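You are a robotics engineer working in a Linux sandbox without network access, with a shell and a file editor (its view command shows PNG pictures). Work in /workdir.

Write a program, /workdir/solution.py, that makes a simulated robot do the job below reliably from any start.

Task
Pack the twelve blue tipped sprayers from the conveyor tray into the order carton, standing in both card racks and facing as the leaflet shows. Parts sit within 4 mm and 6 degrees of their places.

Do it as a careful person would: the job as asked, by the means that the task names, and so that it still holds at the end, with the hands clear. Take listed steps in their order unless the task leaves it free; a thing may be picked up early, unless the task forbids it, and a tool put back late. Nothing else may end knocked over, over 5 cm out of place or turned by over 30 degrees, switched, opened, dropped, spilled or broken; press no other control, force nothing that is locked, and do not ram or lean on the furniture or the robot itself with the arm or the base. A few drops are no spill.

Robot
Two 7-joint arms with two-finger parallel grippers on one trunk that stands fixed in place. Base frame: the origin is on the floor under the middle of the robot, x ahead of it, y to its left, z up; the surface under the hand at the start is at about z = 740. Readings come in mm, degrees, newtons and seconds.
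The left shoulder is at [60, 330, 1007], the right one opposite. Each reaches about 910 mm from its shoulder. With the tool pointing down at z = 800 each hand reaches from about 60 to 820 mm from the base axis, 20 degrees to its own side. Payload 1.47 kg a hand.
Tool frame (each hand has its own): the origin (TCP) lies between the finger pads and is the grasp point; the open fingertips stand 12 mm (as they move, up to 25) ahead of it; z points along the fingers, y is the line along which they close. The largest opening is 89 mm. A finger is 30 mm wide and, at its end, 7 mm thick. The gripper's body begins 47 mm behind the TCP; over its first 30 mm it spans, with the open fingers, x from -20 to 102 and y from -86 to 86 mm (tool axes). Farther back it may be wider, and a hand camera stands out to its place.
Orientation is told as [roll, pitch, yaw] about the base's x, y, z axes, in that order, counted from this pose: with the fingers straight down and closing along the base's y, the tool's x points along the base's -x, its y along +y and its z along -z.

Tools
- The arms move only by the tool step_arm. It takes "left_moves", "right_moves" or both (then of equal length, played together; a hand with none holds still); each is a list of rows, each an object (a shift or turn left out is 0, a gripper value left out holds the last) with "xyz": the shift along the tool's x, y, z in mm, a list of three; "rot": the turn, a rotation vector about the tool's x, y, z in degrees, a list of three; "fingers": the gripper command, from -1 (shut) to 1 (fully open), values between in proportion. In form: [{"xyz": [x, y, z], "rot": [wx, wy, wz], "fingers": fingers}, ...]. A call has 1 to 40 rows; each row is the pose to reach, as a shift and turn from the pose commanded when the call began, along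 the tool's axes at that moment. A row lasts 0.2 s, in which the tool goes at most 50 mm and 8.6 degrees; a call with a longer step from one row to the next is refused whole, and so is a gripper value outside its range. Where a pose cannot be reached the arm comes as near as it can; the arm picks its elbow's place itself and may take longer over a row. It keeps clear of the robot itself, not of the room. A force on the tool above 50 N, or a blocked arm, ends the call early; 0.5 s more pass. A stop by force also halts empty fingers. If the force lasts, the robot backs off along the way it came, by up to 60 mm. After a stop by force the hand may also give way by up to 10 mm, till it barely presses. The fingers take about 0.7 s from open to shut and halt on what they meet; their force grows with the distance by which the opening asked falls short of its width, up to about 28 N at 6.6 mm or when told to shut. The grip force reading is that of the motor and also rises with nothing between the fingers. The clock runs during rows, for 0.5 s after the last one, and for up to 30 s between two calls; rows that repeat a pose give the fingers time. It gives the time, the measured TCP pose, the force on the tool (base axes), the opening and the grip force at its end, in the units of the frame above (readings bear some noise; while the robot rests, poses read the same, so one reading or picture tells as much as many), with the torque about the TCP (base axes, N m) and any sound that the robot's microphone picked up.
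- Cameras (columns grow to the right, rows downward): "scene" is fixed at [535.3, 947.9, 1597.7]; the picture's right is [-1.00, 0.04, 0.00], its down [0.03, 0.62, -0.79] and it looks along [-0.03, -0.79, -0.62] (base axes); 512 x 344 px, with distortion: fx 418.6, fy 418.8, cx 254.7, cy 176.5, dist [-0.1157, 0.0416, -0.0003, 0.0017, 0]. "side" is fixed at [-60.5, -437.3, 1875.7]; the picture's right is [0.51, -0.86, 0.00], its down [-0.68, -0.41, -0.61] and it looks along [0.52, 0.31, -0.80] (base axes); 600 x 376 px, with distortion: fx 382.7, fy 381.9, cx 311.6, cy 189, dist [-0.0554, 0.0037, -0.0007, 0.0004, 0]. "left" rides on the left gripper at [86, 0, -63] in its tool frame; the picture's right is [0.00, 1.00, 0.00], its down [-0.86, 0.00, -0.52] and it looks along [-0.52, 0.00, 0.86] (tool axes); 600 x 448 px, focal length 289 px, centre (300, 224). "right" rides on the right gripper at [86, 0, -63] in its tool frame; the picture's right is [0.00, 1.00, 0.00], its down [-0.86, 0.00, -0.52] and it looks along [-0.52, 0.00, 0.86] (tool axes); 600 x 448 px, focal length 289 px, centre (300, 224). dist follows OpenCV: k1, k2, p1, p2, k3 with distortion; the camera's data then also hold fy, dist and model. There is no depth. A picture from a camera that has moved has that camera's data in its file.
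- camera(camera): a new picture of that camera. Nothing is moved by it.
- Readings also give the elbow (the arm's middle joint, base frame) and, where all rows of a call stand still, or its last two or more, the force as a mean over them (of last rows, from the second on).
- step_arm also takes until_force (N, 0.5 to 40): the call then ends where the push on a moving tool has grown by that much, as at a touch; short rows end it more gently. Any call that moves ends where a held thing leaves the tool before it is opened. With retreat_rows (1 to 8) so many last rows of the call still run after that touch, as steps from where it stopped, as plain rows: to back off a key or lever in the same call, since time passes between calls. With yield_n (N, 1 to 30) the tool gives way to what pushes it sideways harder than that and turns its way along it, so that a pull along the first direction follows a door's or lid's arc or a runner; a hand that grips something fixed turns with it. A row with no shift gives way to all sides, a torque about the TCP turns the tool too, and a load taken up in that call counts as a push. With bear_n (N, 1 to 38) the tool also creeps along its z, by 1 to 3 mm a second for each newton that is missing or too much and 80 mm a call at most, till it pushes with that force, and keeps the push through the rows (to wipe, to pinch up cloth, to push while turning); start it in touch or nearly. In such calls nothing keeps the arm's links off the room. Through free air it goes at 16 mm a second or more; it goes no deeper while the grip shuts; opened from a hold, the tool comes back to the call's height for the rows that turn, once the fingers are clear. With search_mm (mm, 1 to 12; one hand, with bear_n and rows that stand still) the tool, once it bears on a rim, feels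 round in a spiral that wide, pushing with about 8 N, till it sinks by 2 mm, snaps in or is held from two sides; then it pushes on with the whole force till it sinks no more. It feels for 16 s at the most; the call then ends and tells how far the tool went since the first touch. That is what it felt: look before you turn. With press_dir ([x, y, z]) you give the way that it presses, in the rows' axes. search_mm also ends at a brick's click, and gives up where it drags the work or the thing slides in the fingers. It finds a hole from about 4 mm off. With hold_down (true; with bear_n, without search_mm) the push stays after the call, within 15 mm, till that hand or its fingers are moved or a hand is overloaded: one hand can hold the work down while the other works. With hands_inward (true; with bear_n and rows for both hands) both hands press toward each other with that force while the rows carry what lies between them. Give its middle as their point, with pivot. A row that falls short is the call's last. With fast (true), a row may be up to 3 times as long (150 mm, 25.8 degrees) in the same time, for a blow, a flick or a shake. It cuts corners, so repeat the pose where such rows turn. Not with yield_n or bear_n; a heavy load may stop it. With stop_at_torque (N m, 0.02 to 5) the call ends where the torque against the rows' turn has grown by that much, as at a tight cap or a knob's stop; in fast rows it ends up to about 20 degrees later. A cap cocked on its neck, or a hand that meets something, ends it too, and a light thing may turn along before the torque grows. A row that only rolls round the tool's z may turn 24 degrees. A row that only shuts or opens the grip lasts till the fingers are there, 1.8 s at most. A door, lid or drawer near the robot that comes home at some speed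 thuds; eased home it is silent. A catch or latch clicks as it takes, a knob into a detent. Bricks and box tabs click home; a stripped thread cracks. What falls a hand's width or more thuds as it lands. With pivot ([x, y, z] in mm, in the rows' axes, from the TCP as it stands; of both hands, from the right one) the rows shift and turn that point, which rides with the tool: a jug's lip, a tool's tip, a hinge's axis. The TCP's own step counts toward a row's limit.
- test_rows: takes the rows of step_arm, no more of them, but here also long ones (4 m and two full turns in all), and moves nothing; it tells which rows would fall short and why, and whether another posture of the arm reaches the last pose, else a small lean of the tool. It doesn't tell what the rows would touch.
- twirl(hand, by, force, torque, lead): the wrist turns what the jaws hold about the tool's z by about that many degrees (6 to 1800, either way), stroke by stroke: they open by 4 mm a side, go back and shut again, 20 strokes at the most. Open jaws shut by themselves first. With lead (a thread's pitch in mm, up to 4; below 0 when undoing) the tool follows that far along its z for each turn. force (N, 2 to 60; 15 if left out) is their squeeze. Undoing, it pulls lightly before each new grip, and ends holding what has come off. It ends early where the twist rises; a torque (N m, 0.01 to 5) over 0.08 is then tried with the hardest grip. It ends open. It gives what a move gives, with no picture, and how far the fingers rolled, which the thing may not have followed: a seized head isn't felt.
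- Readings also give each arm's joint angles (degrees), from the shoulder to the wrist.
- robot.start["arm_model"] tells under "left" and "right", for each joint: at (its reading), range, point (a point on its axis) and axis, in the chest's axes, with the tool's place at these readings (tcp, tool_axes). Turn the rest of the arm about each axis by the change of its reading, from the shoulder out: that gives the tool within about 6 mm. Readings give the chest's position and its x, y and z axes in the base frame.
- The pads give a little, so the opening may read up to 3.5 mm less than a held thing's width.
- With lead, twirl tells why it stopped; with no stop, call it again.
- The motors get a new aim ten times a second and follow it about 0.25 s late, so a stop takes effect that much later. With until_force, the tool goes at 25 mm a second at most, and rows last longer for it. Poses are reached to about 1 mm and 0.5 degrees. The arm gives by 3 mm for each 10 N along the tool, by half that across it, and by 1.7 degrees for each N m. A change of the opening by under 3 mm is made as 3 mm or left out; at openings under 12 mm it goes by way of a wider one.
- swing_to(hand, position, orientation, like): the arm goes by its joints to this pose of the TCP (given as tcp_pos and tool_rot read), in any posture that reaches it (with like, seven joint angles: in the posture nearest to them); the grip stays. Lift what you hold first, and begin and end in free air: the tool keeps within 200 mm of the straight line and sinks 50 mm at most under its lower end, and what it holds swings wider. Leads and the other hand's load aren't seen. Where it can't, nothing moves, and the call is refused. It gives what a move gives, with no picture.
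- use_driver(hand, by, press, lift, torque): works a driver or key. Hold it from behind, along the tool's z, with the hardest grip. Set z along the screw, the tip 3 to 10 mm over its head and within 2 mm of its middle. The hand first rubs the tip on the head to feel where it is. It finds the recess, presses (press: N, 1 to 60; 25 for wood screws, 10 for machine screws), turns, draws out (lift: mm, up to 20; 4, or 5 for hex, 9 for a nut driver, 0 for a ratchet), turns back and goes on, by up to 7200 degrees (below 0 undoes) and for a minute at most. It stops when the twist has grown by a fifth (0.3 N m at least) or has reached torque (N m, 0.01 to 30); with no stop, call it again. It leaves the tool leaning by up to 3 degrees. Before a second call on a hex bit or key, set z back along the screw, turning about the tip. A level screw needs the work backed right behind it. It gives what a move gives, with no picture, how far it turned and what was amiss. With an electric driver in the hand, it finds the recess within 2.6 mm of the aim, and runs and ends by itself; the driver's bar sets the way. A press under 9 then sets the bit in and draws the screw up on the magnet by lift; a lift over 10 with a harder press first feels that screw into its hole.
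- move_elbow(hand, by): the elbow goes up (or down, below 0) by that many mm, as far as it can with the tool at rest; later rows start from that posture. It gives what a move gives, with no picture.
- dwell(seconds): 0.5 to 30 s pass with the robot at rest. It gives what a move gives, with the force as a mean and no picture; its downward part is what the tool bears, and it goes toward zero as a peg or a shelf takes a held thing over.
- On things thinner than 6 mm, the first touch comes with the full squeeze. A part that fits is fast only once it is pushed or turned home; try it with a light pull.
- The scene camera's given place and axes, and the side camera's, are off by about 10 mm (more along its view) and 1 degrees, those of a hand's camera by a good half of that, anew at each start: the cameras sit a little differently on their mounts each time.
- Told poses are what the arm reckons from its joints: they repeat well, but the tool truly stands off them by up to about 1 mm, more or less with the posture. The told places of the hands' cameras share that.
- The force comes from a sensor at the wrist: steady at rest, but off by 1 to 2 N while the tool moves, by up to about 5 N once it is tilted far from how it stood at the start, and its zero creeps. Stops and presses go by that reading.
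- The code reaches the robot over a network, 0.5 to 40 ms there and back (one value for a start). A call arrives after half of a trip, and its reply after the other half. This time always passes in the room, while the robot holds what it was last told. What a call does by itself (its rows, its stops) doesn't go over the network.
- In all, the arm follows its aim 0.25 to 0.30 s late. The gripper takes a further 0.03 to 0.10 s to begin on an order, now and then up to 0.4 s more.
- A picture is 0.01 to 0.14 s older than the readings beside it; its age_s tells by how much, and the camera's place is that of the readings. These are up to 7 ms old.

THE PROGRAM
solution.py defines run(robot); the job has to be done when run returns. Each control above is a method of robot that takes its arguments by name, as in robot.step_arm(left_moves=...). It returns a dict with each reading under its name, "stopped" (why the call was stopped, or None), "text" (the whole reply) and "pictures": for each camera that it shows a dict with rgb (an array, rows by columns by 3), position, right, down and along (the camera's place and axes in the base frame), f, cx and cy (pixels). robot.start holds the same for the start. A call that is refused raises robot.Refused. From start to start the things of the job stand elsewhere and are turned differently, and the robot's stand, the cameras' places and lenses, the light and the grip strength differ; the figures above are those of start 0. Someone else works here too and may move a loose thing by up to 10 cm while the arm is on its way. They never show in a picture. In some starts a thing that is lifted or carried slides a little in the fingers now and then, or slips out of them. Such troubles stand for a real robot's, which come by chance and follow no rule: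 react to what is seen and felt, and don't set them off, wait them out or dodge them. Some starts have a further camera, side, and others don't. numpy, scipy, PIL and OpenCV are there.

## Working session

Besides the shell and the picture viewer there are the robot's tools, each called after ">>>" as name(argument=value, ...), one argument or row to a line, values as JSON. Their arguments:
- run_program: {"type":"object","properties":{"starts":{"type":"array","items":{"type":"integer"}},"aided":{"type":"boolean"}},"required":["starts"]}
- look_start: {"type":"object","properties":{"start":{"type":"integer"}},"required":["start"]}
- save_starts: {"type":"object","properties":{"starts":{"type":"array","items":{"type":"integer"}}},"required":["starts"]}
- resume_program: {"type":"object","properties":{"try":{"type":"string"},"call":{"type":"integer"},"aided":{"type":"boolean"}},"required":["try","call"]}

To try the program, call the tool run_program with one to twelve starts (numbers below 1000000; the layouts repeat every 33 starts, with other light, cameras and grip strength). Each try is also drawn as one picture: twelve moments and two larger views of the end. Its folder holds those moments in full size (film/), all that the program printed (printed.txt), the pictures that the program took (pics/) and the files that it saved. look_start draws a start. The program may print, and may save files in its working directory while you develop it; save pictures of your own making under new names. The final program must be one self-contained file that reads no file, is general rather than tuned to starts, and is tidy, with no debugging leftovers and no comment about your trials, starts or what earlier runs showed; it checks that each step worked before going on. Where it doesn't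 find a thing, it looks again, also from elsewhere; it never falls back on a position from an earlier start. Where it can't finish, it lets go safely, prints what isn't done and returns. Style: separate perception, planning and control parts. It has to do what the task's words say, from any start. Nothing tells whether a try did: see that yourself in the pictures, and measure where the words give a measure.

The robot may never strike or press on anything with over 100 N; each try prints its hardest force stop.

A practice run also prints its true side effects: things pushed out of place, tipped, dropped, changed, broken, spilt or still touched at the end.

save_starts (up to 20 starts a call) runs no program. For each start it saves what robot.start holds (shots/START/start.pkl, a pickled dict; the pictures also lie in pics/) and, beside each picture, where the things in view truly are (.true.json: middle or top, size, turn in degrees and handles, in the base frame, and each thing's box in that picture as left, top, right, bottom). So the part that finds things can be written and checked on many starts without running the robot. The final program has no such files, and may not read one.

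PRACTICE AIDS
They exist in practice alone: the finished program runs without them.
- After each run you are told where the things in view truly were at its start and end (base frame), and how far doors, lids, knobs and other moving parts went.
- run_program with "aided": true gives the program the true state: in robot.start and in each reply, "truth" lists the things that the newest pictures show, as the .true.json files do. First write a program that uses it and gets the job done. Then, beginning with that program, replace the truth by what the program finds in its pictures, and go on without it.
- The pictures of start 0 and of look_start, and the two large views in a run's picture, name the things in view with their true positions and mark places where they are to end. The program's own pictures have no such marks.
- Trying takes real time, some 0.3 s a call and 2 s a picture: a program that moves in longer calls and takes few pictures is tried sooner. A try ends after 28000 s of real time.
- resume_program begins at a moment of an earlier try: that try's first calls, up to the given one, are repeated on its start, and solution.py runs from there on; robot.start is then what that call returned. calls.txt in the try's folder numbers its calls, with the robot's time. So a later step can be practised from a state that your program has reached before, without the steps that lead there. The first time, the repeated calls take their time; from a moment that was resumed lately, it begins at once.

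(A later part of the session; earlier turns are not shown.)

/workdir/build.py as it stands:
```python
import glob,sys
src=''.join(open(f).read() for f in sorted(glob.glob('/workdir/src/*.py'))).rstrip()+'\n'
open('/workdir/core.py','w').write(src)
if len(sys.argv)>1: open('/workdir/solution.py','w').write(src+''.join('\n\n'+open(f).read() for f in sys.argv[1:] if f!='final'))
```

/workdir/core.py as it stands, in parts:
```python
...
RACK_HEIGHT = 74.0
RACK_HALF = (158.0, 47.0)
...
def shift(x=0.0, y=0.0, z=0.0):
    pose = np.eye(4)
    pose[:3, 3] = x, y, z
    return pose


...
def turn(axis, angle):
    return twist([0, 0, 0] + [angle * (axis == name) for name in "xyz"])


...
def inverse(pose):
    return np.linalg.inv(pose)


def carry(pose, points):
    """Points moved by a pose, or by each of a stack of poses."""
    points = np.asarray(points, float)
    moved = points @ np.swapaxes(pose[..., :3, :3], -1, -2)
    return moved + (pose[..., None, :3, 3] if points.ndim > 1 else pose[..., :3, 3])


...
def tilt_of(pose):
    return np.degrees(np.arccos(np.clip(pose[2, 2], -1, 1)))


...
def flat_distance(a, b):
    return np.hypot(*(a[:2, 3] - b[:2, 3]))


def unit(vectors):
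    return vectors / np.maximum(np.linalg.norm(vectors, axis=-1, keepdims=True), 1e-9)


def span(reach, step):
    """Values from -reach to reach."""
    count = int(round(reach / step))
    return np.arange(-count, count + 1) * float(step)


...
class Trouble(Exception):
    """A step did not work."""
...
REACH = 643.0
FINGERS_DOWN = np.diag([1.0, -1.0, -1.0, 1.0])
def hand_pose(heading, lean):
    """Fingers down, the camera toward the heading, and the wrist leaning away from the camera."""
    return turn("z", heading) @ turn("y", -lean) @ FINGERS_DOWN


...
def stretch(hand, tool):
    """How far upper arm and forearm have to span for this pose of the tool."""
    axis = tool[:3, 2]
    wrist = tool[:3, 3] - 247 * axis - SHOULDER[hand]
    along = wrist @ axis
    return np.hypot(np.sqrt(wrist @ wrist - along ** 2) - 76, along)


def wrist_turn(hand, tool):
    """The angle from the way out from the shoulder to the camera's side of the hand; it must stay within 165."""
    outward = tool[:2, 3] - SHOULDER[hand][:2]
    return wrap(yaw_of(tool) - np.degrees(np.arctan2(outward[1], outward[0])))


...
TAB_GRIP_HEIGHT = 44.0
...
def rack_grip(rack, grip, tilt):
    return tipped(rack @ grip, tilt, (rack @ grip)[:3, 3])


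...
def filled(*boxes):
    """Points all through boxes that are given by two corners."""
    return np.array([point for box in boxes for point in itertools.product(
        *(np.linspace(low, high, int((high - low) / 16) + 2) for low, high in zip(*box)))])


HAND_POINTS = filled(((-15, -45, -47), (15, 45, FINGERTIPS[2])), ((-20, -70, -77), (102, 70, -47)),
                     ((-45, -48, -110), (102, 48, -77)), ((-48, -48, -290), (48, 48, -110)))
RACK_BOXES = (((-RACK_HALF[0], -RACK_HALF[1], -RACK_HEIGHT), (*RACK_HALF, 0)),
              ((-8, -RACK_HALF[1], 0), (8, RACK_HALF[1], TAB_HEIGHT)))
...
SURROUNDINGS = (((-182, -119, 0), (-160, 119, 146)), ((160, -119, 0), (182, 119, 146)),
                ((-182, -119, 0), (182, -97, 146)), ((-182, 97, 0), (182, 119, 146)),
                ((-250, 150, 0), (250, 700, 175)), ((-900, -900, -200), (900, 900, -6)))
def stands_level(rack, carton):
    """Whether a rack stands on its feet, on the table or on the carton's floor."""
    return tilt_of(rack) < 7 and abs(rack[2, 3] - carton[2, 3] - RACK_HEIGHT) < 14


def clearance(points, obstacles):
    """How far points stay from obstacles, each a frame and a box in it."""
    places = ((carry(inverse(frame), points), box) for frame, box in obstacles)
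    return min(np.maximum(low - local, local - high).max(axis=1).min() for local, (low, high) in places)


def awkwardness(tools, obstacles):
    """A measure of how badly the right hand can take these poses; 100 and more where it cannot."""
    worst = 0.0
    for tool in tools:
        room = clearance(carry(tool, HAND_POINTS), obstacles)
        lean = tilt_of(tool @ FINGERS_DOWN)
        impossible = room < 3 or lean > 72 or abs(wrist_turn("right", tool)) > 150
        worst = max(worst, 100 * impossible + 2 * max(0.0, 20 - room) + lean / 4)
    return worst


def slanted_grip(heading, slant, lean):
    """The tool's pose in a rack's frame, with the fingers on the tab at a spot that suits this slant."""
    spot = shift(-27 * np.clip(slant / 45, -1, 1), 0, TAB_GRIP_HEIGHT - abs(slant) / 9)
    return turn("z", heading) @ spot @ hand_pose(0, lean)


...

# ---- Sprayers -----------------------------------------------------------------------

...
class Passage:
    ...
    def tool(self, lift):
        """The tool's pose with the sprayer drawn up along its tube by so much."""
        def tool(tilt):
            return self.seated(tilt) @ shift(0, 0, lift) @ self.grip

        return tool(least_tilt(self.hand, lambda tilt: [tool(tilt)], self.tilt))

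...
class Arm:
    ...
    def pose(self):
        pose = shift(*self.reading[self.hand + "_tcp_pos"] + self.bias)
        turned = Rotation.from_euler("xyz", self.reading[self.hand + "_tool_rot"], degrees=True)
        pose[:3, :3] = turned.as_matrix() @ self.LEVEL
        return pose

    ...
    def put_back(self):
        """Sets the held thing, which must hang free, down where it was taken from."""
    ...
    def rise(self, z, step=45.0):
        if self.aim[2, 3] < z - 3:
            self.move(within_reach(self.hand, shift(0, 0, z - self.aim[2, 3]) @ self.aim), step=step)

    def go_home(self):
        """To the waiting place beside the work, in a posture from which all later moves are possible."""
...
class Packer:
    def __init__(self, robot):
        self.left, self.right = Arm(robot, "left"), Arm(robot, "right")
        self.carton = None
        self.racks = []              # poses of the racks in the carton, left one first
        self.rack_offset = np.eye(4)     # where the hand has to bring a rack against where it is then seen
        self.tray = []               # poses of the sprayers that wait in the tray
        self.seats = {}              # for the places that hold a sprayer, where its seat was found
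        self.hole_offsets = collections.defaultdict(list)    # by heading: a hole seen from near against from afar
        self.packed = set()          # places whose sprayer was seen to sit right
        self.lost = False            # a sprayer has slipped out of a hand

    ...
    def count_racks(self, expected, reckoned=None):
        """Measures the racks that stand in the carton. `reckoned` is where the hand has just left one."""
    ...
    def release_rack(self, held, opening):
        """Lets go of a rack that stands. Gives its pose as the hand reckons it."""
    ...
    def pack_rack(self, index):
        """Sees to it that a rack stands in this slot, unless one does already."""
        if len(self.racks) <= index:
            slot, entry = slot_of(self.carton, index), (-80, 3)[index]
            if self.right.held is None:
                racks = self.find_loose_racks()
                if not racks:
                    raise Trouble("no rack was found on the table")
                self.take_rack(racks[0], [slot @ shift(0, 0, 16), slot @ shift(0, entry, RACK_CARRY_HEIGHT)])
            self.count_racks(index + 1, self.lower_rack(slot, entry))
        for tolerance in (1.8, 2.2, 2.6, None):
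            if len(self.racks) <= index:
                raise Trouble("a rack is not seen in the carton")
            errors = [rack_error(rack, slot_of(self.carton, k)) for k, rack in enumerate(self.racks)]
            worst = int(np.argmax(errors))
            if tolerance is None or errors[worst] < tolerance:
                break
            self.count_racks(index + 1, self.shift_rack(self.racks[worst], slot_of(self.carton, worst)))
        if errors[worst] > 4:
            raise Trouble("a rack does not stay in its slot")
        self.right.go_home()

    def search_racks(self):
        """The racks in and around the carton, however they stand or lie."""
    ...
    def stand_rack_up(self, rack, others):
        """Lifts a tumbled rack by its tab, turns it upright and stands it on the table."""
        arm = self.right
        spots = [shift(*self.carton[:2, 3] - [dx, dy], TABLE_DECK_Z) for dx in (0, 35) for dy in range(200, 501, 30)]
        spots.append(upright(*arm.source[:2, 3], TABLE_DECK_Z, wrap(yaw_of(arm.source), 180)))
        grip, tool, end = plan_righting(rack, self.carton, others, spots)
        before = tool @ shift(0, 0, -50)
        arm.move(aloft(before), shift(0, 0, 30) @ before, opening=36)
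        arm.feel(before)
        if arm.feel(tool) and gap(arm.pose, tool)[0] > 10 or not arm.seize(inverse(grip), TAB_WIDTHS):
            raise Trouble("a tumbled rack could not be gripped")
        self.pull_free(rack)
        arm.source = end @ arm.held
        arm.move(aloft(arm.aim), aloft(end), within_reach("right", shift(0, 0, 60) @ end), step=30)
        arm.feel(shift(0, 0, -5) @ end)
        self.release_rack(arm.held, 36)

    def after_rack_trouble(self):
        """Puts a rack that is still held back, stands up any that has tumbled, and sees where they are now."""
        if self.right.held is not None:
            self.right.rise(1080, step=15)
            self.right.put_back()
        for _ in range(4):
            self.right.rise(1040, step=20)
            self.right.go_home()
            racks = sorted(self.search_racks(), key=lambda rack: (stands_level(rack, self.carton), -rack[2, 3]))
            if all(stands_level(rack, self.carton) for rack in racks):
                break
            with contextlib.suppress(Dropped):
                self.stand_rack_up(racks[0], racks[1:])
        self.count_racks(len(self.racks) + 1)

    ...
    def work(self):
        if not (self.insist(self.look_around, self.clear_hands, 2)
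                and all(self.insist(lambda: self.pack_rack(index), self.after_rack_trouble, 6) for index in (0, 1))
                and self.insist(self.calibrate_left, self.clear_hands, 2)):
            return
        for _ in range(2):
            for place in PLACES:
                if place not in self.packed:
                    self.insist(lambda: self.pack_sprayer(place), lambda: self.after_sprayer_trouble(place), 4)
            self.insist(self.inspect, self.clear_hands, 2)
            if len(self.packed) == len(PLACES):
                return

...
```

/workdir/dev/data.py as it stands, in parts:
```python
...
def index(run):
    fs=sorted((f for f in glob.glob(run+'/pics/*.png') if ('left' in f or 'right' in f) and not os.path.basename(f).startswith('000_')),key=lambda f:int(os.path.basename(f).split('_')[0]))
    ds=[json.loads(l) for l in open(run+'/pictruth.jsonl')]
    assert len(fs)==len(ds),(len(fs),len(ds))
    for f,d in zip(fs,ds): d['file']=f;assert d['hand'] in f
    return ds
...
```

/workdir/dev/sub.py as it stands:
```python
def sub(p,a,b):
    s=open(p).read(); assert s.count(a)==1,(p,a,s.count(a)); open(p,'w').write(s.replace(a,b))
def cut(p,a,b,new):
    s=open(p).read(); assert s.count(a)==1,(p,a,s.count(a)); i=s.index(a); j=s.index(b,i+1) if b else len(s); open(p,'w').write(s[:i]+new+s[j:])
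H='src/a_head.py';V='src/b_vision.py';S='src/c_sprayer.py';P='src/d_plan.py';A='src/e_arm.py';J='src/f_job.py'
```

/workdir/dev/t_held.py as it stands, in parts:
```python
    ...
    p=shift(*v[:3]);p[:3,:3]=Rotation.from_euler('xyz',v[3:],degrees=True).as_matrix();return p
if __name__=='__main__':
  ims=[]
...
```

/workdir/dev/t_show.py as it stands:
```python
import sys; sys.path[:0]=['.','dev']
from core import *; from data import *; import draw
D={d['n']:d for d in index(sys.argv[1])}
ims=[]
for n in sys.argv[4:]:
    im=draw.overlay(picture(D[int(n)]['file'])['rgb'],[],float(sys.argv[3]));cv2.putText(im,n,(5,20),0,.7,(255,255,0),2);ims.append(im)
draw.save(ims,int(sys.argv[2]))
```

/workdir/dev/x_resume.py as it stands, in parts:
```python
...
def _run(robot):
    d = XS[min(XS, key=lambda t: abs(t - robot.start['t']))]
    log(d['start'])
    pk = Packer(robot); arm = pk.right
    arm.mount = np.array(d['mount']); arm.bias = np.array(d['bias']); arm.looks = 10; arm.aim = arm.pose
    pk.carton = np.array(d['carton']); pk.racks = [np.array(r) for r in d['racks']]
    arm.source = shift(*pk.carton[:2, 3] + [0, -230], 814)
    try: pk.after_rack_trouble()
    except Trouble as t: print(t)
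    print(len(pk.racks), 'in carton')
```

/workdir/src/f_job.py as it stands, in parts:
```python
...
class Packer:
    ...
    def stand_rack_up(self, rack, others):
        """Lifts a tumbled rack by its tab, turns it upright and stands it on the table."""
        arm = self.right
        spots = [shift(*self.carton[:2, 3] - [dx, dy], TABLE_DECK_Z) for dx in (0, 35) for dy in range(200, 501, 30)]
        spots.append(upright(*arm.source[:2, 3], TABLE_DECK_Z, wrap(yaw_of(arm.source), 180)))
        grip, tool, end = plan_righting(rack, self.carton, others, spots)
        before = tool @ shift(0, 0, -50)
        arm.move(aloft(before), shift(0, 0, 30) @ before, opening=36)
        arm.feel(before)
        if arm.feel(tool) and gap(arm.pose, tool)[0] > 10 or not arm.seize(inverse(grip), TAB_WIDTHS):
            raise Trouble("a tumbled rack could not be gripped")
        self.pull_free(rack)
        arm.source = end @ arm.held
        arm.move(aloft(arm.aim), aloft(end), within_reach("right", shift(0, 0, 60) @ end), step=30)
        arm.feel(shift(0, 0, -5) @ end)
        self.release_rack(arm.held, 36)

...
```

```bash
cd /workdir && grep -E "find_any|plan_r|pull_free|TROUBLE" runs/024_start1/log.txt runs/025_start5/log.txt runs/026_start8/log.txt | cut -c1-260
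cat > dev/t_right.py <<'EOF'
import sys; sys.path[:0]=['.','dev']
from core import *
np.set_printoptions(precision=1,suppress=True,linewidth=200)
def R(x,y,z,r,p,yw): 
    m=shift(x,y,z); m[:3,:3]=Rotation.from_euler('xyz',[r,p,yw],degrees=True).as_matrix(); return m
def show(rack,carton,others):
    obstacles = [(carton, box) for box in SURROUNDINGS] + list(itertools.product(others, RACK_BOXES))
    for heading in (90,-90):
        for slant in span(105,15):
            grip=slanted_grip(heading,slant,slant); tool=rack@grip
            lean=tilt_of(tool@FINGERS_DOWN)
            if lean>80: continue
            print(heading,slant,'lean %.0f'%lean,'room',['%.0f'%clearance(carry(tool,HAND_POINTS),[o]) for o in obstacles],'stretch %.0f'%stretch('right',tool),'wrist %.0f'%wrist_turn('right',tool))
if __name__=='__main__':
    a=list(map(float,sys.argv[1:]))
    show(R(*a[:6]),shift(a[6],a[7],746),[R(*a[8:14])] if len(a)>8 else [])
EOF
```

```text
runs/024_start1/log.txt:    > find_any_racks 1.8s [583.9 48.5 819.9 | -0.7 0.0 -0.1] err [-1.1 -0.6 -0.1] yaw -0.1 tilt 0.7/0; [582.9 -134.9 862.8 | 58.6 -0.2 -0.4] err [-1.1  0.3  0.2] yaw -0.4 tilt 58.6/53
runs/024_start1/log.txt:    > plan_righting 0.7s [0.0 0.0 44.0 | 0.0 0.0 90.0] [582.5 -172.5 885.7 | -0.4 -58.6 90.0] [584.3 -260.0 858.0 | 0.0 0.0 90.0]
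runs/024_start1/log.txt:19 t153 r touch<feel<pull_free 7 [582.6, -188.9, 896.2] [0.4, 58.9, -89.9] F [0.0, 2.6, 0.9] op 4.0 q [-5, 24, -1, 110, 64, 72, -132]
runs/024_start1/log.txt:20 t155 r touch<feel<pull_free 7 [581.9, -205.4, 906.1] [-0.1, 58.7, -90.2] F [-0.1, 2.5, 0.8] op 4.0 q [-6, 24, -2, 110, 62, 74, -131]
runs/024_start1/log.txt:21 t157 r touch<feel<pull_free 7 [582.3, -206.9, 925.5] [-0.3, 58.3, -90.5] F [-0.1, 0.2, -0.6] op 4.0 q [-6, 22, -2, 109, 61, 76, -129]
runs/024_start1/log.txt:22 t159 r touch<feel<pull_free 8 [582.1, -206.4, 951.6] [0.7, 58.4, -89.7] F [-0.1, 0.2, -0.4] op 4.0 q [-6, 19, -2, 109, 61, 77, -127]
runs/024_start1/log.txt:23 t161 r touch<feel<pull_free 9 [581.6, -206.2, 985.5] [0.6, 58.4, -89.7] F [-0.4, 0.3, -0.8] op 4.0 q [-6, 16, -2, 107, 60, 79, -123]
runs/024_start1/log.txt:    > find_any_racks 2.4s [584.1 -264.5 814.2 | -0.2 0.1 -0.3] err [-0.9 -0.5  0.2] yaw -0.3 tilt 0.2/0; [582.6 47.4 820.3 | -0.5 0.0 -0.1] err [-0.4 -0.6  0.3] yaw -0.1 tilt 0.5/0
runs/025_start5/log.txt:    > find_any_racks 1.0s [572.1 -648.8 814.8 | 2.2 -0.1 9.2] err [ 1.1 -0.6  0.9] yaw 0.2 tilt 2.2/0; [584.5 -203.9 792.4 | -96.9 0.4 -1.7] err [ 0.4 -1.9  0. ] yaw 0.3 tilt 96.9/90
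runs/025_start5/log.txt:TROUBLE Trouble a place is out of reach ['stand_rack_up', 'after_rack_trouble']
runs/025_start5/log.txt:TROUBLE Trouble a place is out of reach ['stand_rack_up', 'after_rack_trouble']
runs/025_start5/log.txt:TROUBLE Trouble a place is out of reach ['stand_rack_up', 'after_rack_trouble']
runs/025_start5/log.txt:TROUBLE Trouble a place is out of reach ['stand_rack_up', 'after_rack_trouble']
runs/025_start5/log.txt:TROUBLE Trouble a place is out of reach ['stand_rack_up', 'after_rack_trouble']
runs/025_start5/log.txt:TROUBLE Trouble a place is out of reach ['stand_rack_up', 'after_rack_trouble']
runs/025_start5/log.txt:TROUBLE Trouble a place is out of reach ['stand_rack_up', 'after_rack_trouble']
runs/025_start5/log.txt:TROUBLE Trouble a place is out of reach ['stand_rack_up', 'after_rack_trouble']
runs/025_start5/log.txt:TROUBLE Trouble a place is out of reach ['stand_rack_up', 'after_rack_trouble']
runs/025_start5/log.txt:TROUBLE Trouble a place is out of reach ['stand_rack_up', 'after_rack_trouble']
runs/025_start5/log.txt:TROUBLE Trouble a place is out of reach ['stand_rack_up', 'after_rack_trouble']
runs/025_start5/log.txt:TROUBLE Trouble a place is out of reach ['stand_rack_up', 'after_rack_trouble']
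runs/025_start5/log.txt:TROUBLE Trouble a place is out of reach ['stand_rack_up', 'after_rack_trouble']
runs/025_start5/log.txt:TROUBLE Trouble a place is out of reach ['stand_rack_up', 'after_rack_trouble']
runs/025_start5/log.txt:TROUBLE Trouble a place is out of reach ['stand_rack_up', 'after_rack_trouble']
runs/025_start5/log.txt:TROUBLE Trouble a place is out of reach ['stand_rack_up', 'after_rack_trouble']
runs/025_start5/log.txt:TROUBLE Trouble a place is out of reach ['stand_rack_up', 'after_rack_trouble']
runs/025_start5/log.txt:TROUBLE Trouble a place is out of reach ['stand_rack_up', 'after_rack_trouble']
runs/025_start5/log.txt:TROUBLE Trouble a tumbled rack cannot be got at ['stand_rack_up', 'after_rack_trouble']
runs/026_start8/log.txt:    > find_any_racks 1.4s [541.4 -558.8 813.8 | -0.5 0.0 -4.7] err [-0.6 -0.9 -0.2] yaw 0.3 tilt 0.5/0; [567.7 -441.9 787.8 | 96.3 0.0 -1.4] err [-1.2  1.1  1.4] yaw -0.4 tilt 96.3/90
runs/026_start8/log.txt:TROUBLE Trouble a place is out of reach ['stand_rack_up', 'after_rack_trouble']
runs/026_start8/log.txt:TROUBLE Trouble a place is out of reach ['stand_rack_up', 'after_rack_trouble']
runs/026_start8/log.txt:TROUBLE Trouble a place is out of reach ['stand_rack_up', 'after_rack_trouble']
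runs/026_start8/log.txt:TROUBLE Trouble a place is out of reach ['stand_rack_up', 'after_rack_trouble']
runs/026_start8/log.txt:TROUBLE Trouble a place is out of reach ['stand_rack_up', 'after_rack_trouble']
runs/026_start8/log.txt:TROUBLE Trouble a place is out of reach ['stand_rack_up', 'after_rack_trouble']
runs/026_start8/log.txt:TROUBLE Trouble a place is out of reach ['stand_rack_up', 'after_rack_trouble']
runs/026_start8/log.txt:TROUBLE Trouble a place is out of reach ['stand_rack_up', 'after_rack_trouble']
runs/026_start8/log.txt:TROUBLE Trouble a place is out of reach ['stand_rack_up', 'after_rack_trouble']
runs/026_start8/log.txt:TROUBLE Trouble a place is out of reach ['stand_rack_up', 'after_rack_trouble']
runs/026_start8/log.txt:TROUBLE Trouble a place is out of reach ['stand_rack_up', 'after_rack_trouble']
runs/026_start8/log.txt:TROUBLE Trouble a place is out of reach ['stand_rack_up', 'after_rack_trouble']
runs/026_start8/log.txt:TROUBLE Trouble a place is out of reach ['stand_rack_up', 'after_rack_trouble']
runs/026_start8/log.txt:TROUBLE Trouble a place is out of reach ['stand_rack_up', 'after_rack_trouble']
runs/026_start8/log.txt:TROUBLE Trouble a place is out of reach ['stand_rack_up', 'after_rack_trouble']
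runs/026_start8/log.txt:TROUBLE Trouble a place is out of reach ['stand_rack_up', 'after_rack_trouble']
runs/026_start8/log.txt:TROUBLE Trouble a tumbled rack cannot be got at ['stand_rack_up', 'after_rack_trouble']
```

```bash
cd /workdir && python dev/t_right.py 584.5 -203.9 792.4 -96.9 0.4 -1.7 585 -200 572 -649 814 0 0 9; echo; python dev/t_right.py 567.7 -441.9 787.8 96.3 0 -1.4 585 -150 541.4 -558.8 814 0 0 -4.7; python dev/t_show.py runs/026_start8 3 0.8 $(grep PIC runs/026_start8/log.txt | cut -d' ' -f1)
```

```text
90 30.0 lean 67 room ['92', '86', '105', '-11', '-82', '-10', '395', '395'] stretch 608 wrist 71
90 45.0 lean 52 room ['92', '86', '104', '-11', '-41', '23', '395', '395'] stretch 578 wrist 71
90 60.0 lean 37 room ['92', '85', '105', '-11', '-35', '45', '395', '395'] stretch 547 wrist 71
90 75.0 lean 22 room ['91', '85', '107', '-11', '-22', '45', '397', '397'] stretch 517 wrist 71
90 90.0 lean 7 room ['91', '86', '93', '-11', '1', '48', '383', '383'] stretch 490 wrist 71
90 105.0 lean 8 room ['90', '86', '60', '-10', '22', '48', '329', '329'] stretch 468 wrist 71
-90 -105.0 lean 8 room ['88', '89', '12', '30', '83', '48', '302', '302'] stretch 468 wrist -109
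-90 -90.0 lean 7 room ['88', '88', '32', '7', '49', '48', '320', '320'] stretch 490 wrist -109
-90 -75.0 lean 22 room ['89', '87', '53', '-11', '17', '45', '340', '340'] stretch 517 wrist -109
-90 -60.0 lean 37 room ['90', '87', '78', '-11', '-11', '45', '365', '365'] stretch 547 wrist -109
-90 -45.0 lean 52 room ['91', '87', '104', '-11', '-41', '47', '393', '393'] stretch 578 wrist -109
-90 -30.0 lean 67 room ['92', '87', '105', '-11', '-82', '41', '395', '395'] stretch 608 wrist -109

90 -105.0 lean 9 room ['94', '105', '89', '305', '358', '44', '15', '16'] stretch 446 wrist 105
90 -90.0 lean 6 room ['112', '115', '112', '328', '381', '44', '16', '5'] stretch 463 wrist 105
90 -75.0 lean 21 room ['132', '135', '132', '348', '401', '42', '10', '-6'] stretch 486 wrist 105
90 -60.0 lean 36 room ['157', '159', '157', '373', '426', '41', '6', '-7'] stretch 513 wrist 105
90 -45.0 lean 51 room ['184', '185', '184', '400', '453', '43', '4', '-8'] stretch 542 wrist 105
90 -30.0 lean 66 room ['185', '186', '185', '401', '454', '37', '-23', '-8'] stretch 572 wrist 106
-90 30.0 lean 66 room ['185', '186', '185', '401', '454', '-13', '-35', '-8'] stretch 572 wrist -74
-90 45.0 lean 51 room ['184', '185', '184', '400', '453', '20', '-32', '-8'] stretch 542 wrist -75
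-90 60.0 lean 36 room ['185', '186', '185', '401', '454', '41', '-20', '-8'] stretch 513 wrist -75
-90 75.0 lean 21 room ['187', '188', '187', '403', '456', '42', '3', '-8'] stretch 486 wrist -75
-90 90.0 lean 6 room ['172', '174', '172', '388', '441', '44', '16', '-8'] stretch 463 wrist -75
-90 105.0 lean 9 room ['127', '129', '127', '332', '385', '44', '15', '-7'] stretch 446 wrist -75
```

View /tmp/m.png

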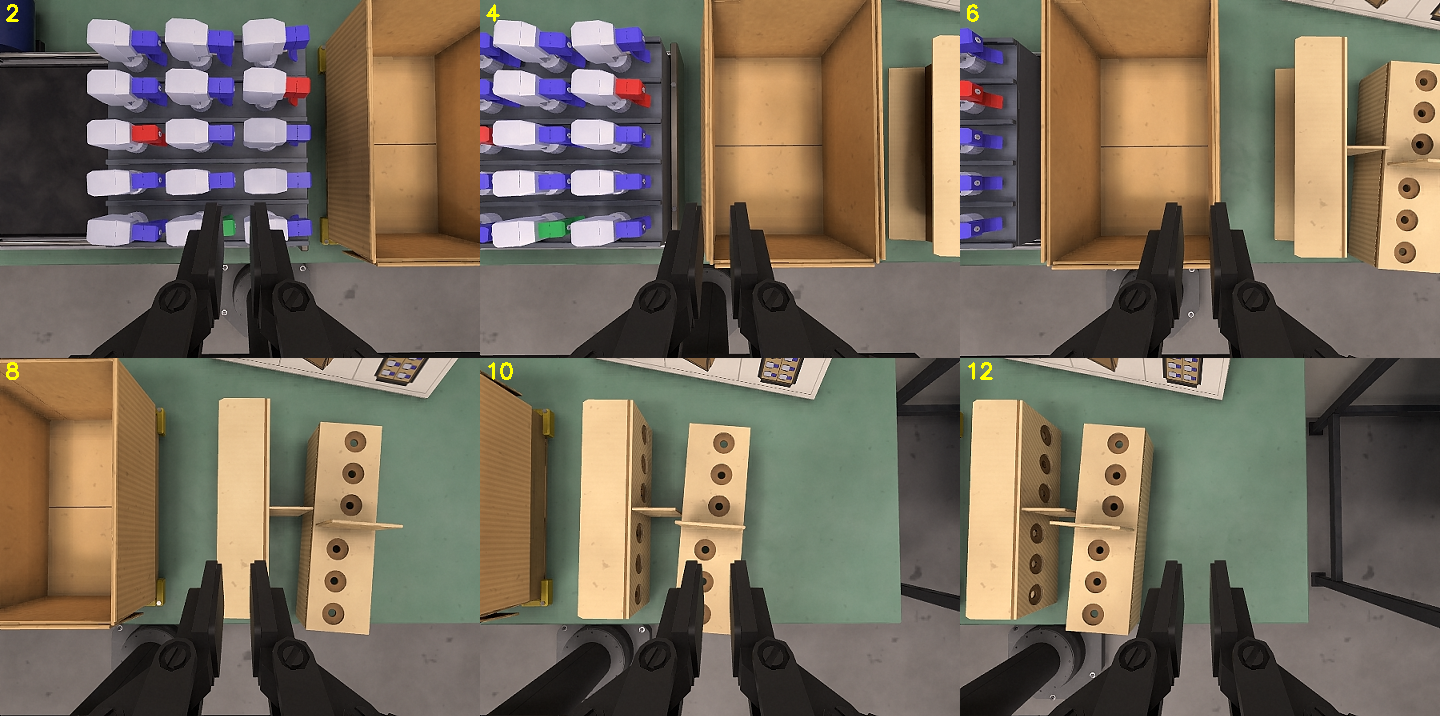

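```bash
cd /workdir && cat > /tmp/e.py <<'EOF'
import sys; sys.path.insert(0,'dev')
from sub import *
cut(P,'def awkwardness(','# ---- Sprayers','''def awkwardness(tool, obstacles):
    """How badly the right hand can take this pose."""
    room, lean = clearance(carry(tool, HAND_POINTS), obstacles), tilt_of(tool @ FINGERS_DOWN)
    if room < 3 or lean > 80 or abs(wrist_turn("right", tool)) > 150 or stretch("right", tool) > REACH:
        return np.inf
    return 2 * max(0.0, 20 - room) + (lean / 15) ** 2


def on_edge(rack, roll):
    """A standing rack's pose, tipped about one of its feet."""
    foot = shift(0, -np.sign(roll) * RACK_HALF[1], -RACK_HEIGHT)
    return rack @ foot @ turn("x", roll) @ inverse(foot)


def ways_out(rack):
    """Ways to free a rack, as offsets. One that straddles a wall may have a foot under the flap."""
    up = np.array([0.0, 0.0, 1.0])
    slants = [rack[:3, 2], unit(rack[:3, 2] - 0.35 * up), up] if tilt_of(rack) < 70 else [up]
    return [[20 * slant, 40 * slant] + [40 * slant + rise * up for rise in (20, 45, 80)] for slant in slants]


def plan_righting(rack, carton, others, spots):
    """How to stand a tumbled rack up on one of the spots: the grip, and the tool's poses to take and to leave it.

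    The hand may leave a part of the turn to the rack, which drops onto its other foot when it is let go.
    """
    obstacles = [(carton, box) for box in SURROUNDINGS] + list(itertools.product(others, RACK_BOXES))
    body = filled(RACK_BOXES[0]) + [0, 0, 40]
    goals = [on_edge(spot, roll) for spot in spots for roll in span(32, 16)]
    goals = [goal for goal in goals if clearance(carry(goal, body), obstacles) > 20]
    plans = []
    for heading, slant in itertools.product((90, -90), span(105, 15)):
        pinch = shift(-27 * np.clip(slant / 45, -1, 1), 0, TAB_GRIP_HEIGHT - abs(slant) / 9)
        grip = turn("z", heading) @ pinch @ hand_pose(0, slant)
        for tilt in (0, 4, 8, 14, 20):
            tool = rack_grip(rack, grip, tilt)
            cost = 2 * tilt + max(awkwardness(tool @ shift(0, 0, -back), obstacles) for back in (0, 50))
            if cost < np.inf:
                plans += [(cost + awkwardness(goal @ grip, obstacles) + tilt_of(goal) / 3, grip, tool, goal @ grip)
                          for goal in goals]
                break
    cost, *plan = min(plans, key=lambda plan: plan[0], default=[np.inf])
    if cost == np.inf:
        raise Trouble("a tumbled rack cannot be got at")
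    return plan


''')
cut(J,'    def after_rack_trouble(self):','    # ---- Sprayers','''    def sort_out_racks(self):
        """Stands up the racks that have tumbled. One that is out of the way waits until the table is free."""
        for _ in range(4):
            racks = sorted(self.search_racks(), key=lambda rack: -rack[2, 3])
            level = [stands_level(rack, self.carton) for rack in racks]
            afar = [flat_distance(rack, self.carton) > 190 for rack in racks]
            if all(level) or any(level) and all(afar):
                return
            self.stand_rack_up(racks.pop(level.index(False)), racks)
        raise Trouble("a rack does not stand up")

    def after_rack_trouble(self):
        """Puts a rack that is still held back, and gets the hand clear."""
        self.disturbed = True
        if self.right.held is not None:
            self.right.rise(1080, step=15)
            self.right.put_back()
        self.right.rise(1040, step=20)
        self.right.go_home()

''')
sub(J,'''        """Sees to it that a rack stands in this slot, unless one does already."""
''','''        """Sees to it that a rack stands in this slot, unless one does already."""
        if self.disturbed:
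            self.sort_out_racks()
            self.count_racks(index + 1)
            self.disturbed = False
''')
sub(J,'''        self.tray = []               # poses of the sprayers that wait''','''        self.disturbed = False       # a rack may have fallen or been moved
        self.tray = []               # poses of the sprayers that wait''')
sub(J,'self.after_rack_trouble, 6)','self.after_rack_trouble, 8)')
sub(J,'''        self.release_rack(arm.held, 36)
''','''        self.release_rack(arm.held, 36)
        arm.go_home()
''')
sub('dev/x_resume.py','try: pk.after_rack_trouble()','try: pk.sort_out_racks()')
sub('dev/x_resume.py',"    print(len(pk.racks), 'in carton')\n","")
EOF
python /tmp/e.py && python build.py dev/hook.py dev/x_resume.py && cat > dev/t_right.py <<'EOF'
import sys,time; sys.path[:0]=['.','dev']
from core import *
np.set_printoptions(precision=1,suppress=True,linewidth=200)
def R(x,y,z,r,p,yw): 
    m=shift(x,y,z); m[:3,:3]=Rotation.from_euler('xyz',[r,p,yw],degrees=True).as_matrix(); return m
def P6(p):
    e = Rotation.from_matrix(p[:3, :3]).as_euler('xyz', degrees=True)
    return '[%.0f %.0f %.0f | %.0f %.0f %.0f]' % (*p[:3, 3], *e)
def plan(rack,cx,cy,others):
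    spots=[shift(cx-dx,cy-dy,814) for dx in (0,35) for dy in range(200,501,30)]
    t=time.time()
    try:
        g,a,b=plan_righting(rack,shift(cx,cy,746),others,spots); return ' '.join(P6(p@FINGERS_DOWN) for p in (g,a,b))+' goal'+P6(b@inverse(g))+' %.1fs'%(time.time()-t)
    except Trouble as e: return 'NO'
for cx,cy in ((585,-200),(535,0),(685,-50),(685,-100)):
  print(cx,cy)
  for name,(dy,z,roll) in dict(side_in=(-4,792,-97),side_in2=(4,792,97),side_in3=(-20,792,-97),side_in4=(30,792,97),table=(-290,788,96),table2=(-200,788,96),table3=(-190,788,-96),hook_out=(-135,863,58),hook_in=(-65,870,-46),rim=(-95,926,13)).items():
    for oname,others in (('in',[shift(cx,cy+48.5,820)]),('t440',[shift(cx,cy-440,814)]),('t360',[shift(cx,cy-360,814)])):
        if oname=='in' and 'side_in' in name or oname!='in' and 'table' in name: continue
        print('  ',name,oname,plan(R(cx,cy+dy,z,roll,0,0),cx,cy,others))
EOF
python dev/t_right.py
```

```text
585 -200
   side_in t440 [0 -27 34 | 90 90 0] [585 -167 815 | 0 -7 -90] [585 -419 871 | 0 58 -90] goal[585 -414 828 | -32 0 0] 0.3s
   side_in t360 NO
   side_in2 t440 [0 27 34 | -90 90 0] [585 -233 815 | 0 -7 90] [585 -501 871 | 0 58 90] goal[585 -506 828 | 32 0 0] 0.3s
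   side_in2 t360 NO
   side_in3 t440 [0 -27 34 | 90 90 0] [585 -183 815 | 0 -7 -90] [585 -419 871 | 0 58 -90] goal[585 -414 828 | -32 0 0] 0.3s
   side_in3 t360 NO
   side_in4 t440 [0 27 36 | 0 75 90] [585 -209 814 | 0 -22 90] [585 -502 872 | 0 43 90] goal[585 -506 828 | 32 0 0] 0.3s
   side_in4 t360 NO
   table in [0 27 37 | -0 60 90] [585 -530 811 | 0 -36 90] [585 -497 867 | 0 44 90] goal[585 -512 824 | 16 0 0] 1.1s
   table2 in [0 27 37 | -0 60 90] [585 -440 811 | 0 -36 90] [585 -497 867 | 0 44 90] goal[585 -512 824 | 16 0 0] 1.0s
   table3 in [0 -27 32 | -180 75 90] [585 -355 811 | 0 9 -90] [585 -419 869 | -0 73 -90] goal[585 -414 828 | -32 0 0] 0.4s
   hook_out in [0 9 42 | 0 15 90] [585 -366 893 | 0 -43 90] [585 -481 856 | 0 15 90] goal[585 -490 814 | -0 0 -0] 1.6s
   hook_out t440 [0 9 42 | 0 15 90] [585 -366 893 | 0 -43 90] [585 -481 856 | 0 15 90] goal[585 -490 814 | -0 0 -0] 0.7s
   hook_out t360 [0 0 44 | 0 0 90] [585 -372 886 | 0 -58 90] [585 -700 858 | 0 0 90] goal[585 -700 814 | 0 0 0] 0.5s
   hook_in in [-0 -18 41 | 0 -30 90] [585 -248 911 | 0 16 90] [585 -418 855 | 0 -30 90] goal[585 -400 814 | 0 0 0] 1.5s
   hook_in t440 [-0 -18 41 | 0 -30 90] [585 -248 911 | 0 16 90] [585 -418 855 | 0 -30 90] goal[585 -400 814 | 0 0 0] 0.7s
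   hook_in t360 [-0 -18 41 | 0 -30 90] [585 -248 911 | 0 16 90] [585 -418 855 | 0 -30 90] goal[585 -400 814 | 0 0 0] 0.5s
   rim in [0 0 44 | 0 0 90] [585 -305 969 | 0 -13 90] [585 -460 858 | 0 0 90] goal[585 -460 814 | 0 0 0] 1.8s
   rim t440 [0 0 44 | 0 0 90] [585 -305 969 | 0 -13 90] [585 -460 858 | 0 0 90] goal[585 -460 814 | 0 0 0] 0.8s
   rim t360 [0 0 44 | 0 0 90] [585 -305 969 | 0 -13 90] [585 -700 858 | 0 0 90] goal[585 -700 814 | 0 0 0] 0.5s
535 0
   side_in t440 [0 -27 34 | 90 90 0] [535 33 815 | 0 -7 -90] [535 -219 871 | 0 58 -90] goal[535 -214 828 | -32 0 0] 0.3s
   side_in t360 NO
   side_in2 t440 [0 27 34 | -90 90 0] [535 -33 815 | 0 -7 90] [535 -301 871 | 0 58 90] goal[535 -306 828 | 32 0 0] 0.3s
   side_in2 t360 NO
   side_in3 t440 [0 -27 34 | 90 90 0] [535 17 815 | 0 -7 -90] [535 -219 871 | 0 58 -90] goal[535 -214 828 | -32 0 0] 0.3s
   side_in3 t360 NO
   side_in4 t440 [0 27 36 | 0 75 90] [535 -9 814 | 0 -22 90] [535 -302 872 | 0 43 90] goal[535 -306 828 | 32 0 0] 0.3s
   side_in4 t360 NO
   table in [0 27 37 | -0 60 90] [535 -330 811 | 0 -36 90] [535 -297 867 | 0 44 90] goal[535 -312 824 | 16 0 0] 1.1s
   table2 in [0 27 37 | -0 60 90] [535 -240 811 | 0 -36 90] [535 -297 867 | 0 44 90] goal[535 -312 824 | 16 0 0] 1.0s
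   table3 in [0 -27 32 | -180 75 90] [535 -155 811 | 0 9 -90] [535 -219 869 | -0 73 -90] goal[535 -214 828 | -32 0 0] 0.4s
   hook_out in [0 9 42 | 0 15 90] [535 -166 893 | 0 -43 90] [535 -281 856 | 0 15 90] goal[535 -290 814 | -0 0 -0] 1.6s
   hook_out t440 [0 9 42 | 0 15 90] [535 -166 893 | 0 -43 90] [535 -281 856 | 0 15 90] goal[535 -290 814 | -0 0 -0] 0.7s
   hook_out t360 [0 0 44 | 0 0 90] [535 -172 886 | 0 -58 90] [535 -500 858 | 0 0 90] goal[535 -500 814 | 0 0 0] 0.5s
   hook_in in [-0 -18 41 | 0 -30 90] [535 -48 911 | 0 16 90] [535 -218 855 | 0 -30 90] goal[535 -200 814 | 0 0 0] 1.4s
   hook_in t440 [-0 -18 41 | 0 -30 90] [535 -48 911 | 0 16 90] [535 -218 855 | 0 -30 90] goal[535 -200 814 | 0 0 0] 0.7s
   hook_in t360 [-0 -18 41 | 0 -30 90] [535 -48 911 | 0 16 90] [535 -218 855 | 0 -30 90] goal[535 -200 814 | 0 0 0] 0.5s
   rim in [0 0 44 | 0 0 90] [535 -105 969 | 0 -13 90] [535 -260 858 | 0 0 90] goal[535 -260 814 | 0 0 0] 1.8s
   rim t440 [0 0 44 | 0 0 90] [535 -105 969 | 0 -13 90] [535 -260 858 | 0 0 90] goal[535 -260 814 | 0 0 0] 0.8s
   rim t360 [0 0 44 | 0 0 90] [535 -105 969 | 0 -13 90] [535 -500 858 | 0 0 90] goal[535 -500 814 | 0 0 0] 0.5s
685 -50
   side_in t440 [0 -27 34 | 90 90 0] [685 -17 815 | 4 -7 -90] [685 -269 871 | 0 58 -90] goal[685 -264 828 | -32 0 0] 0.3s
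   side_in t360 NO
   side_in2 t440 [0 27 34 | -90 90 0] [685 -83 815 | 0 -7 90] [685 -351 871 | 0 58 90] goal[685 -356 828 | 32 0 0] 0.3s
   side_in2 t360 NO
   side_in3 t440 [0 -27 34 | 90 90 0] [685 -33 815 | 0 -7 -90] [685 -269 871 | 0 58 -90] goal[685 -264 828 | -32 0 0] 0.3s
   side_in3 t360 NO
   side_in4 t440 [0 27 36 | 0 75 90] [685 -59 814 | 0 -22 90] [685 -352 872 | 0 43 90] goal[685 -356 828 | 32 0 0] 0.3s
   side_in4 t360 NO
   table in [0 27 37 | -0 60 90] [685 -380 811 | 0 -36 90] [685 -347 867 | 0 44 90] goal[685 -362 824 | 16 0 0] 1.1s
   table2 in [0 27 37 | -0 60 90] [685 -290 811 | 0 -36 90] [685 -347 867 | 0 44 90] goal[685 -362 824 | 16 0 0] 1.0s
   table3 in [0 -27 32 | -180 75 90] [685 -205 811 | 0 9 -90] [685 -269 869 | -0 73 -90] goal[685 -264 828 | -32 0 0] 0.3s
   hook_out in [0 9 42 | 0 15 90] [685 -216 893 | 0 -43 90] [685 -331 856 | 0 15 90] goal[685 -340 814 | -0 0 -0] 1.6s
   hook_out t440 [0 9 42 | 0 15 90] [685 -216 893 | 0 -43 90] [685 -331 856 | 0 15 90] goal[685 -340 814 | -0 0 -0] 0.7s
   hook_out t360 [0 0 44 | 0 0 90] [685 -222 886 | 0 -58 90] [685 -550 858 | 0 0 90] goal[685 -550 814 | 0 0 0] 0.5s
   hook_in in [-0 -27 39 | 0 -45 90] [685 -106 917 | 0 1 90] [685 -277 853 | 0 -45 90] goal[685 -250 814 | 0 0 0] 1.3s
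   hook_in t440 [-0 -27 39 | 0 -45 90] [685 -106 917 | 0 1 90] [685 -277 853 | 0 -45 90] goal[685 -250 814 | 0 0 0] 0.6s
   hook_in t360 [-0 -27 39 | 0 -45 90] [685 -106 917 | 0 1 90] [685 -273 869 | 0 -29 90] goal[685 -258 824 | -16 0 0] 0.5s
   rim in [0 0 44 | 0 0 90] [685 -155 969 | 0 -13 90] [685 -310 858 | 0 0 90] goal[685 -310 814 | 0 0 0] 1.4s
   rim t440 [0 0 44 | 0 0 90] [685 -155 969 | 0 -13 90] [685 -310 858 | 0 0 90] goal[685 -310 814 | 0 0 0] 0.7s
   rim t360 [0 0 44 | 0 0 90] [685 -155 969 | 0 -13 90] [685 -550 858 | 0 0 90] goal[685 -550 814 | 0 0 0] 0.5s
685 -100
   side_in t440 [0 -27 34 | 90 90 0] [685 -67 815 | 0 -7 -90] [685 -319 871 | 0 58 -90] goal[685 -314 828 | -32 0 0] 0.3s
   side_in t360 NO
   side_in2 t440 [0 27 34 | -90 90 0] [685 -133 815 | 0 -7 90] [685 -401 871 | 0 58 90] goal[685 -406 828 | 32 0 0] 0.3s
   side_in2 t360 NO
   side_in3 t440 [0 -27 34 | 90 90 0] [685 -83 815 | 0 -7 -90] [685 -319 871 | 0 58 -90] goal[685 -314 828 | -32 0 0] 0.3s
   side_in3 t360 NO
   side_in4 t440 [0 27 36 | 0 75 90] [685 -109 814 | 0 -22 90] [685 -402 872 | 0 43 90] goal[685 -406 828 | 32 0 0] 0.3s
   side_in4 t360 NO
   table in [0 27 37 | -0 60 90] [685 -430 811 | 0 -36 90] [685 -397 867 | 0 44 90] goal[685 -412 824 | 16 0 0] 1.1s
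   table2 in [0 27 37 | -0 60 90] [685 -340 811 | 0 -36 90] [685 -397 867 | 0 44 90] goal[685 -412 824 | 16 0 0] 1.0s
   table3 in [0 -27 32 | -180 75 90] [685 -255 811 | 0 9 -90] [685 -319 869 | -0 73 -90] goal[685 -314 828 | -32 0 0] 0.3s
   hook_out in [0 9 42 | 0 15 90] [685 -266 893 | 0 -43 90] [685 -381 856 | 0 15 90] goal[685 -390 814 | -0 0 -0] 1.6s
   hook_out t440 [0 9 42 | 0 15 90] [685 -266 893 | 0 -43 90] [685 -381 856 | 0 15 90] goal[685 -390 814 | -0 0 -0] 0.7s
   hook_out t360 [0 0 44 | 0 0 90] [685 -272 886 | 0 -58 90] [685 -600 858 | 0 0 90] goal[685 -600 814 | 0 0 0] 0.5s
   hook_in in [-0 -18 41 | 0 -30 90] [685 -148 911 | 0 16 90] [685 -318 855 | 0 -30 90] goal[685 -300 814 | 0 0 0] 1.4s
   hook_in t440 [-0 -18 41 | 0 -30 90] [685 -148 911 | 0 16 90] [685 -318 855 | 0 -30 90] goal[685 -300 814 | 0 0 0] 0.7s
   hook_in t360 [-0 -18 41 | 0 -30 90] [685 -148 911 | 0 16 90] [685 -318 855 | 0 -30 90] goal[685 -300 814 | 0 0 0] 0.5s
   rim in [0 0 44 | 0 0 90] [685 -205 969 | 0 -13 90] [685 -360 858 | 0 0 90] goal[685 -360 814 | 0 0 0] 1.6s
   rim t440 [0 0 44 | 0 0 90] [685 -205 969 | 0 -13 90] [685 -360 858 | 0 0 90] goal[685 -360 814 | 0 0 0] 0.7s
   rim t360 [0 0 44 | 0 0 90] [685 -205 969 | 0 -13 90] [685 -600 858 | 0 0 90] goal[685 -600 814 | 0 0 0] 0.5s/workdir/dev/t_right.py:13: UserWarning: Gimbal lock detected. Setting third angle to zero since it is not possible to uniquely determine all angles.
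  g,a,b=plan_righting(rack,shift(cx,cy,746),others,spots); return ' '.join(P6(p@FINGERS_DOWN) for p in (g,a,b))+' goal'+P6(b@inverse(g))+' %.1fs'%(time.time()-t)
```

```bash
cd /workdir && sed -i 's/range(200, 501, 30)/range(200, 561, 30)/' src/f_job.py && python build.py dev/hook.py dev/x_resume.py
```

```text
(no output)
```

>>> resume_program(
  try="021_start5",
  call=53,
  aided=true,
)

```text
start 5: the program ran to its end; ended at 149 s after 42 calls; force stops 0; side effects: none; picture: runs/027_start5/film.png
truly, at the start (base frame, mm): card rack middle [609.0, -454.0, 809.0], turned -75.0 degrees; blue tipped short sprayer middle [464.0, 189.0, 850.0], turned -94.0 degrees; blue tipped short sprayer middle [520.0, 189.0, 850.0], turned -87.0 degrees; blue tipped short sprayer middle [630.0, 189.0, 850.0], turned -91.0 degrees; blue tipped short sprayer middle [685.0, 189.0, 850.0], turned -93.0 degrees; blue tipped short sprayer middle [520.0, 102.0, 850.0], turned -88.0 degrees; blue tipped short sprayer middle [575.0, 102.0, 850.0], turned -90.0 degrees; card rack middle [571.0, -648.0, 809.0], turned 99.0 degrees; blue tipped short sprayer middle [630.0, 102.0, 850.0], turned -92.0 degrees; blue tipped short sprayer middle [684.0, 102.0, 850.0], turned -94.0 degrees; blue tipped short sprayer middle [465.0, 15.0, 850.0], turned -87.0 degrees; blue tipped short sprayer middle [520.0, 15.0, 850.0], turned -89.0 degrees; blue tipped short sprayer middle [575.0, 15.0, 850.0], turned -91.0 degrees; blue tipped short sprayer middle [686.0, 15.0, 850.0], turned -86.0 degrees; green tipped short sprayer middle [466.0, 102.0, 850.0], turned -86.0 degrees; order carton near flap middle [412.0, -200.0, 837.0], turned to 172.0 degrees (shut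 -90.0, open 172.0)
truly, at the end (base frame, mm): card rack middle [585.0, -423.0, 809.0], turned -90.0 degrees; blue tipped short sprayer middle [464.0, 189.0, 850.0], turned -94.0 degrees; blue tipped short sprayer middle [520.0, 189.0, 850.0], turned -87.0 degrees; blue tipped short sprayer middle [630.0, 189.0, 850.0], turned -91.0 degrees; blue tipped short sprayer middle [685.0, 189.0, 850.0], turned -93.0 degrees; blue tipped short sprayer middle [520.0, 102.0, 850.0], turned -88.0 degrees; blue tipped short sprayer middle [575.0, 102.0, 850.0], turned -90.0 degrees; card rack middle [571.0, -648.0, 809.0], turned 99.0 degrees; blue tipped short sprayer middle [630.0, 102.0, 850.0], turned -92.0 degrees; blue tipped short sprayer middle [684.0, 102.0, 850.0], turned -94.0 degrees; blue tipped short sprayer middle [465.0, 15.0, 850.0], turned -87.0 degrees; blue tipped short sprayer middle [520.0, 15.0, 850.0], turned -89.0 degrees; blue tipped short sprayer middle [575.0, 15.0, 850.0], turned -91.0 degrees; blue tipped short sprayer middle [686.0, 15.0, 850.0], turned -86.0 degrees; order carton right flap middle [584.0, -309.0, 842.0], turned to 172.0 degrees (shut -90.0, open 172.0); red tipped short sprayer middle [575.0, 189.0, 850.0], turned -89.0 degrees
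truly, parts that move: order carton near flap turns from -90 (shut) to 172 (open) degrees: 172 at the start, 172 to 172 on the way, 172 at the end; order carton right flap turns from -90 (shut) to 172 (open) degrees: 172 at the start, 172 to 172 on the way, 172 at the end; order carton left flap turns from -90 (shut) to 172 (open) degrees: 172 at the start, 172 to 172 on the way, 172 at the end
solution.py:1919: UserWarning: Gimbal lock detected. Setting third angle to zero since it is not possible to uniquely determine all angles.
  spy('plan_righting', lambda r, *a: ' '.join(P6(p @ FINGERS_DOWN) for p in r))
```

>>> resume_program(
  try="021_start7",
  call=82,
  aided=true,
)

```text
start 7: the program ran to its end; ended at 156 s after 23 calls; force stops 0; side effects: none; picture: runs/028_start7/film.png
truly, at the start (base frame, mm): card rack middle [611.0, -185.0, 809.0], turned -90.0 degrees; blue tipped short sprayer middle [414.0, 389.0, 850.0], turned -94.0 degrees; blue tipped short sprayer middle [470.0, 389.0, 850.0], turned -87.0 degrees; blue tipped short sprayer middle [580.0, 389.0, 850.0], turned -91.0 degrees; blue tipped short sprayer middle [634.0, 389.0, 850.0], turned -93.0 degrees; blue tipped short sprayer middle [470.0, 302.0, 850.0], turned -88.0 degrees; blue tipped short sprayer middle [525.0, 302.0, 850.0], turned -90.0 degrees; card rack middle [523.0, -405.0, 809.0], turned -83.0 degrees; blue tipped short sprayer middle [580.0, 302.0, 850.0], turned -92.0 degrees; blue tipped short sprayer middle [634.0, 302.0, 850.0], turned -94.0 degrees; blue tipped short sprayer middle [415.0, 215.0, 850.0], turned -87.0 degrees; blue tipped short sprayer middle [470.0, 215.0, 850.0], turned -89.0 degrees; blue tipped short sprayer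 middle [525.0, 215.0, 850.0], turned -91.0 degrees; blue tipped short sprayer middle [635.0, 215.0, 850.0], turned -86.0 degrees; green tipped short sprayer middle [415.0, 302.0, 850.0], turned -86.0 degrees; order carton near flap middle [362.0, 0.0, 837.0], turned to 172.0 degrees (shut -90.0, open 172.0)
truly, at the end (base frame, mm): card rack middle [597.0, -188.0, 787.0], turned 87.0 degrees; blue tipped short sprayer middle [414.0, 389.0, 850.0], turned -94.0 degrees; blue tipped short sprayer middle [470.0, 389.0, 850.0], turned -87.0 degrees; blue tipped short sprayer middle [580.0, 389.0, 850.0], turned -91.0 degrees; blue tipped short sprayer middle [634.0, 389.0, 850.0], turned -93.0 degrees; blue tipped short sprayer middle [470.0, 302.0, 850.0], turned -88.0 degrees; blue tipped short sprayer middle [525.0, 302.0, 850.0], turned -90.0 degrees; card rack middle [536.0, 49.0, 815.0], turned -90.0 degrees; blue tipped short sprayer middle [580.0, 302.0, 850.0], turned -92.0 degrees; blue tipped short sprayer middle [634.0, 302.0, 850.0], turned -94.0 degrees; blue tipped short sprayer middle [415.0, 215.0, 850.0], turned -87.0 degrees; blue tipped short sprayer middle [470.0, 215.0, 850.0], turned -89.0 degrees; blue tipped short sprayer middle [525.0, 215.0, 850.0], turned -91.0 degrees; blue tipped short sprayer middle [635.0, 215.0, 850.0], turned -86.0 degrees; order carton right flap middle [535.0, -107.0, 842.0], turned to 174.0 degrees (shut -90.0, open 172.0); red tipped short sprayer middle [525.0, 389.0, 850.0], turned -89.0 degrees
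truly, parts that move: order carton near flap turns from -90 (shut) to 172 (open) degrees: 172 at the start, 172 to 172 on the way, 172 at the end; order carton right flap turns from -90 (shut) to 172 (open) degrees: 172 at the start, 172 to 174 on the way, 174 at the end; order carton left flap turns from -90 (shut) to 172 (open) degrees: 172 at the start, 172 to 172 on the way, 172 at the end; order carton far flap turns from -90 (shut) to 172 (open) degrees: 172 at the start, 172 to 172 on the way, 172 at the end
a tumbled rack is caught
```

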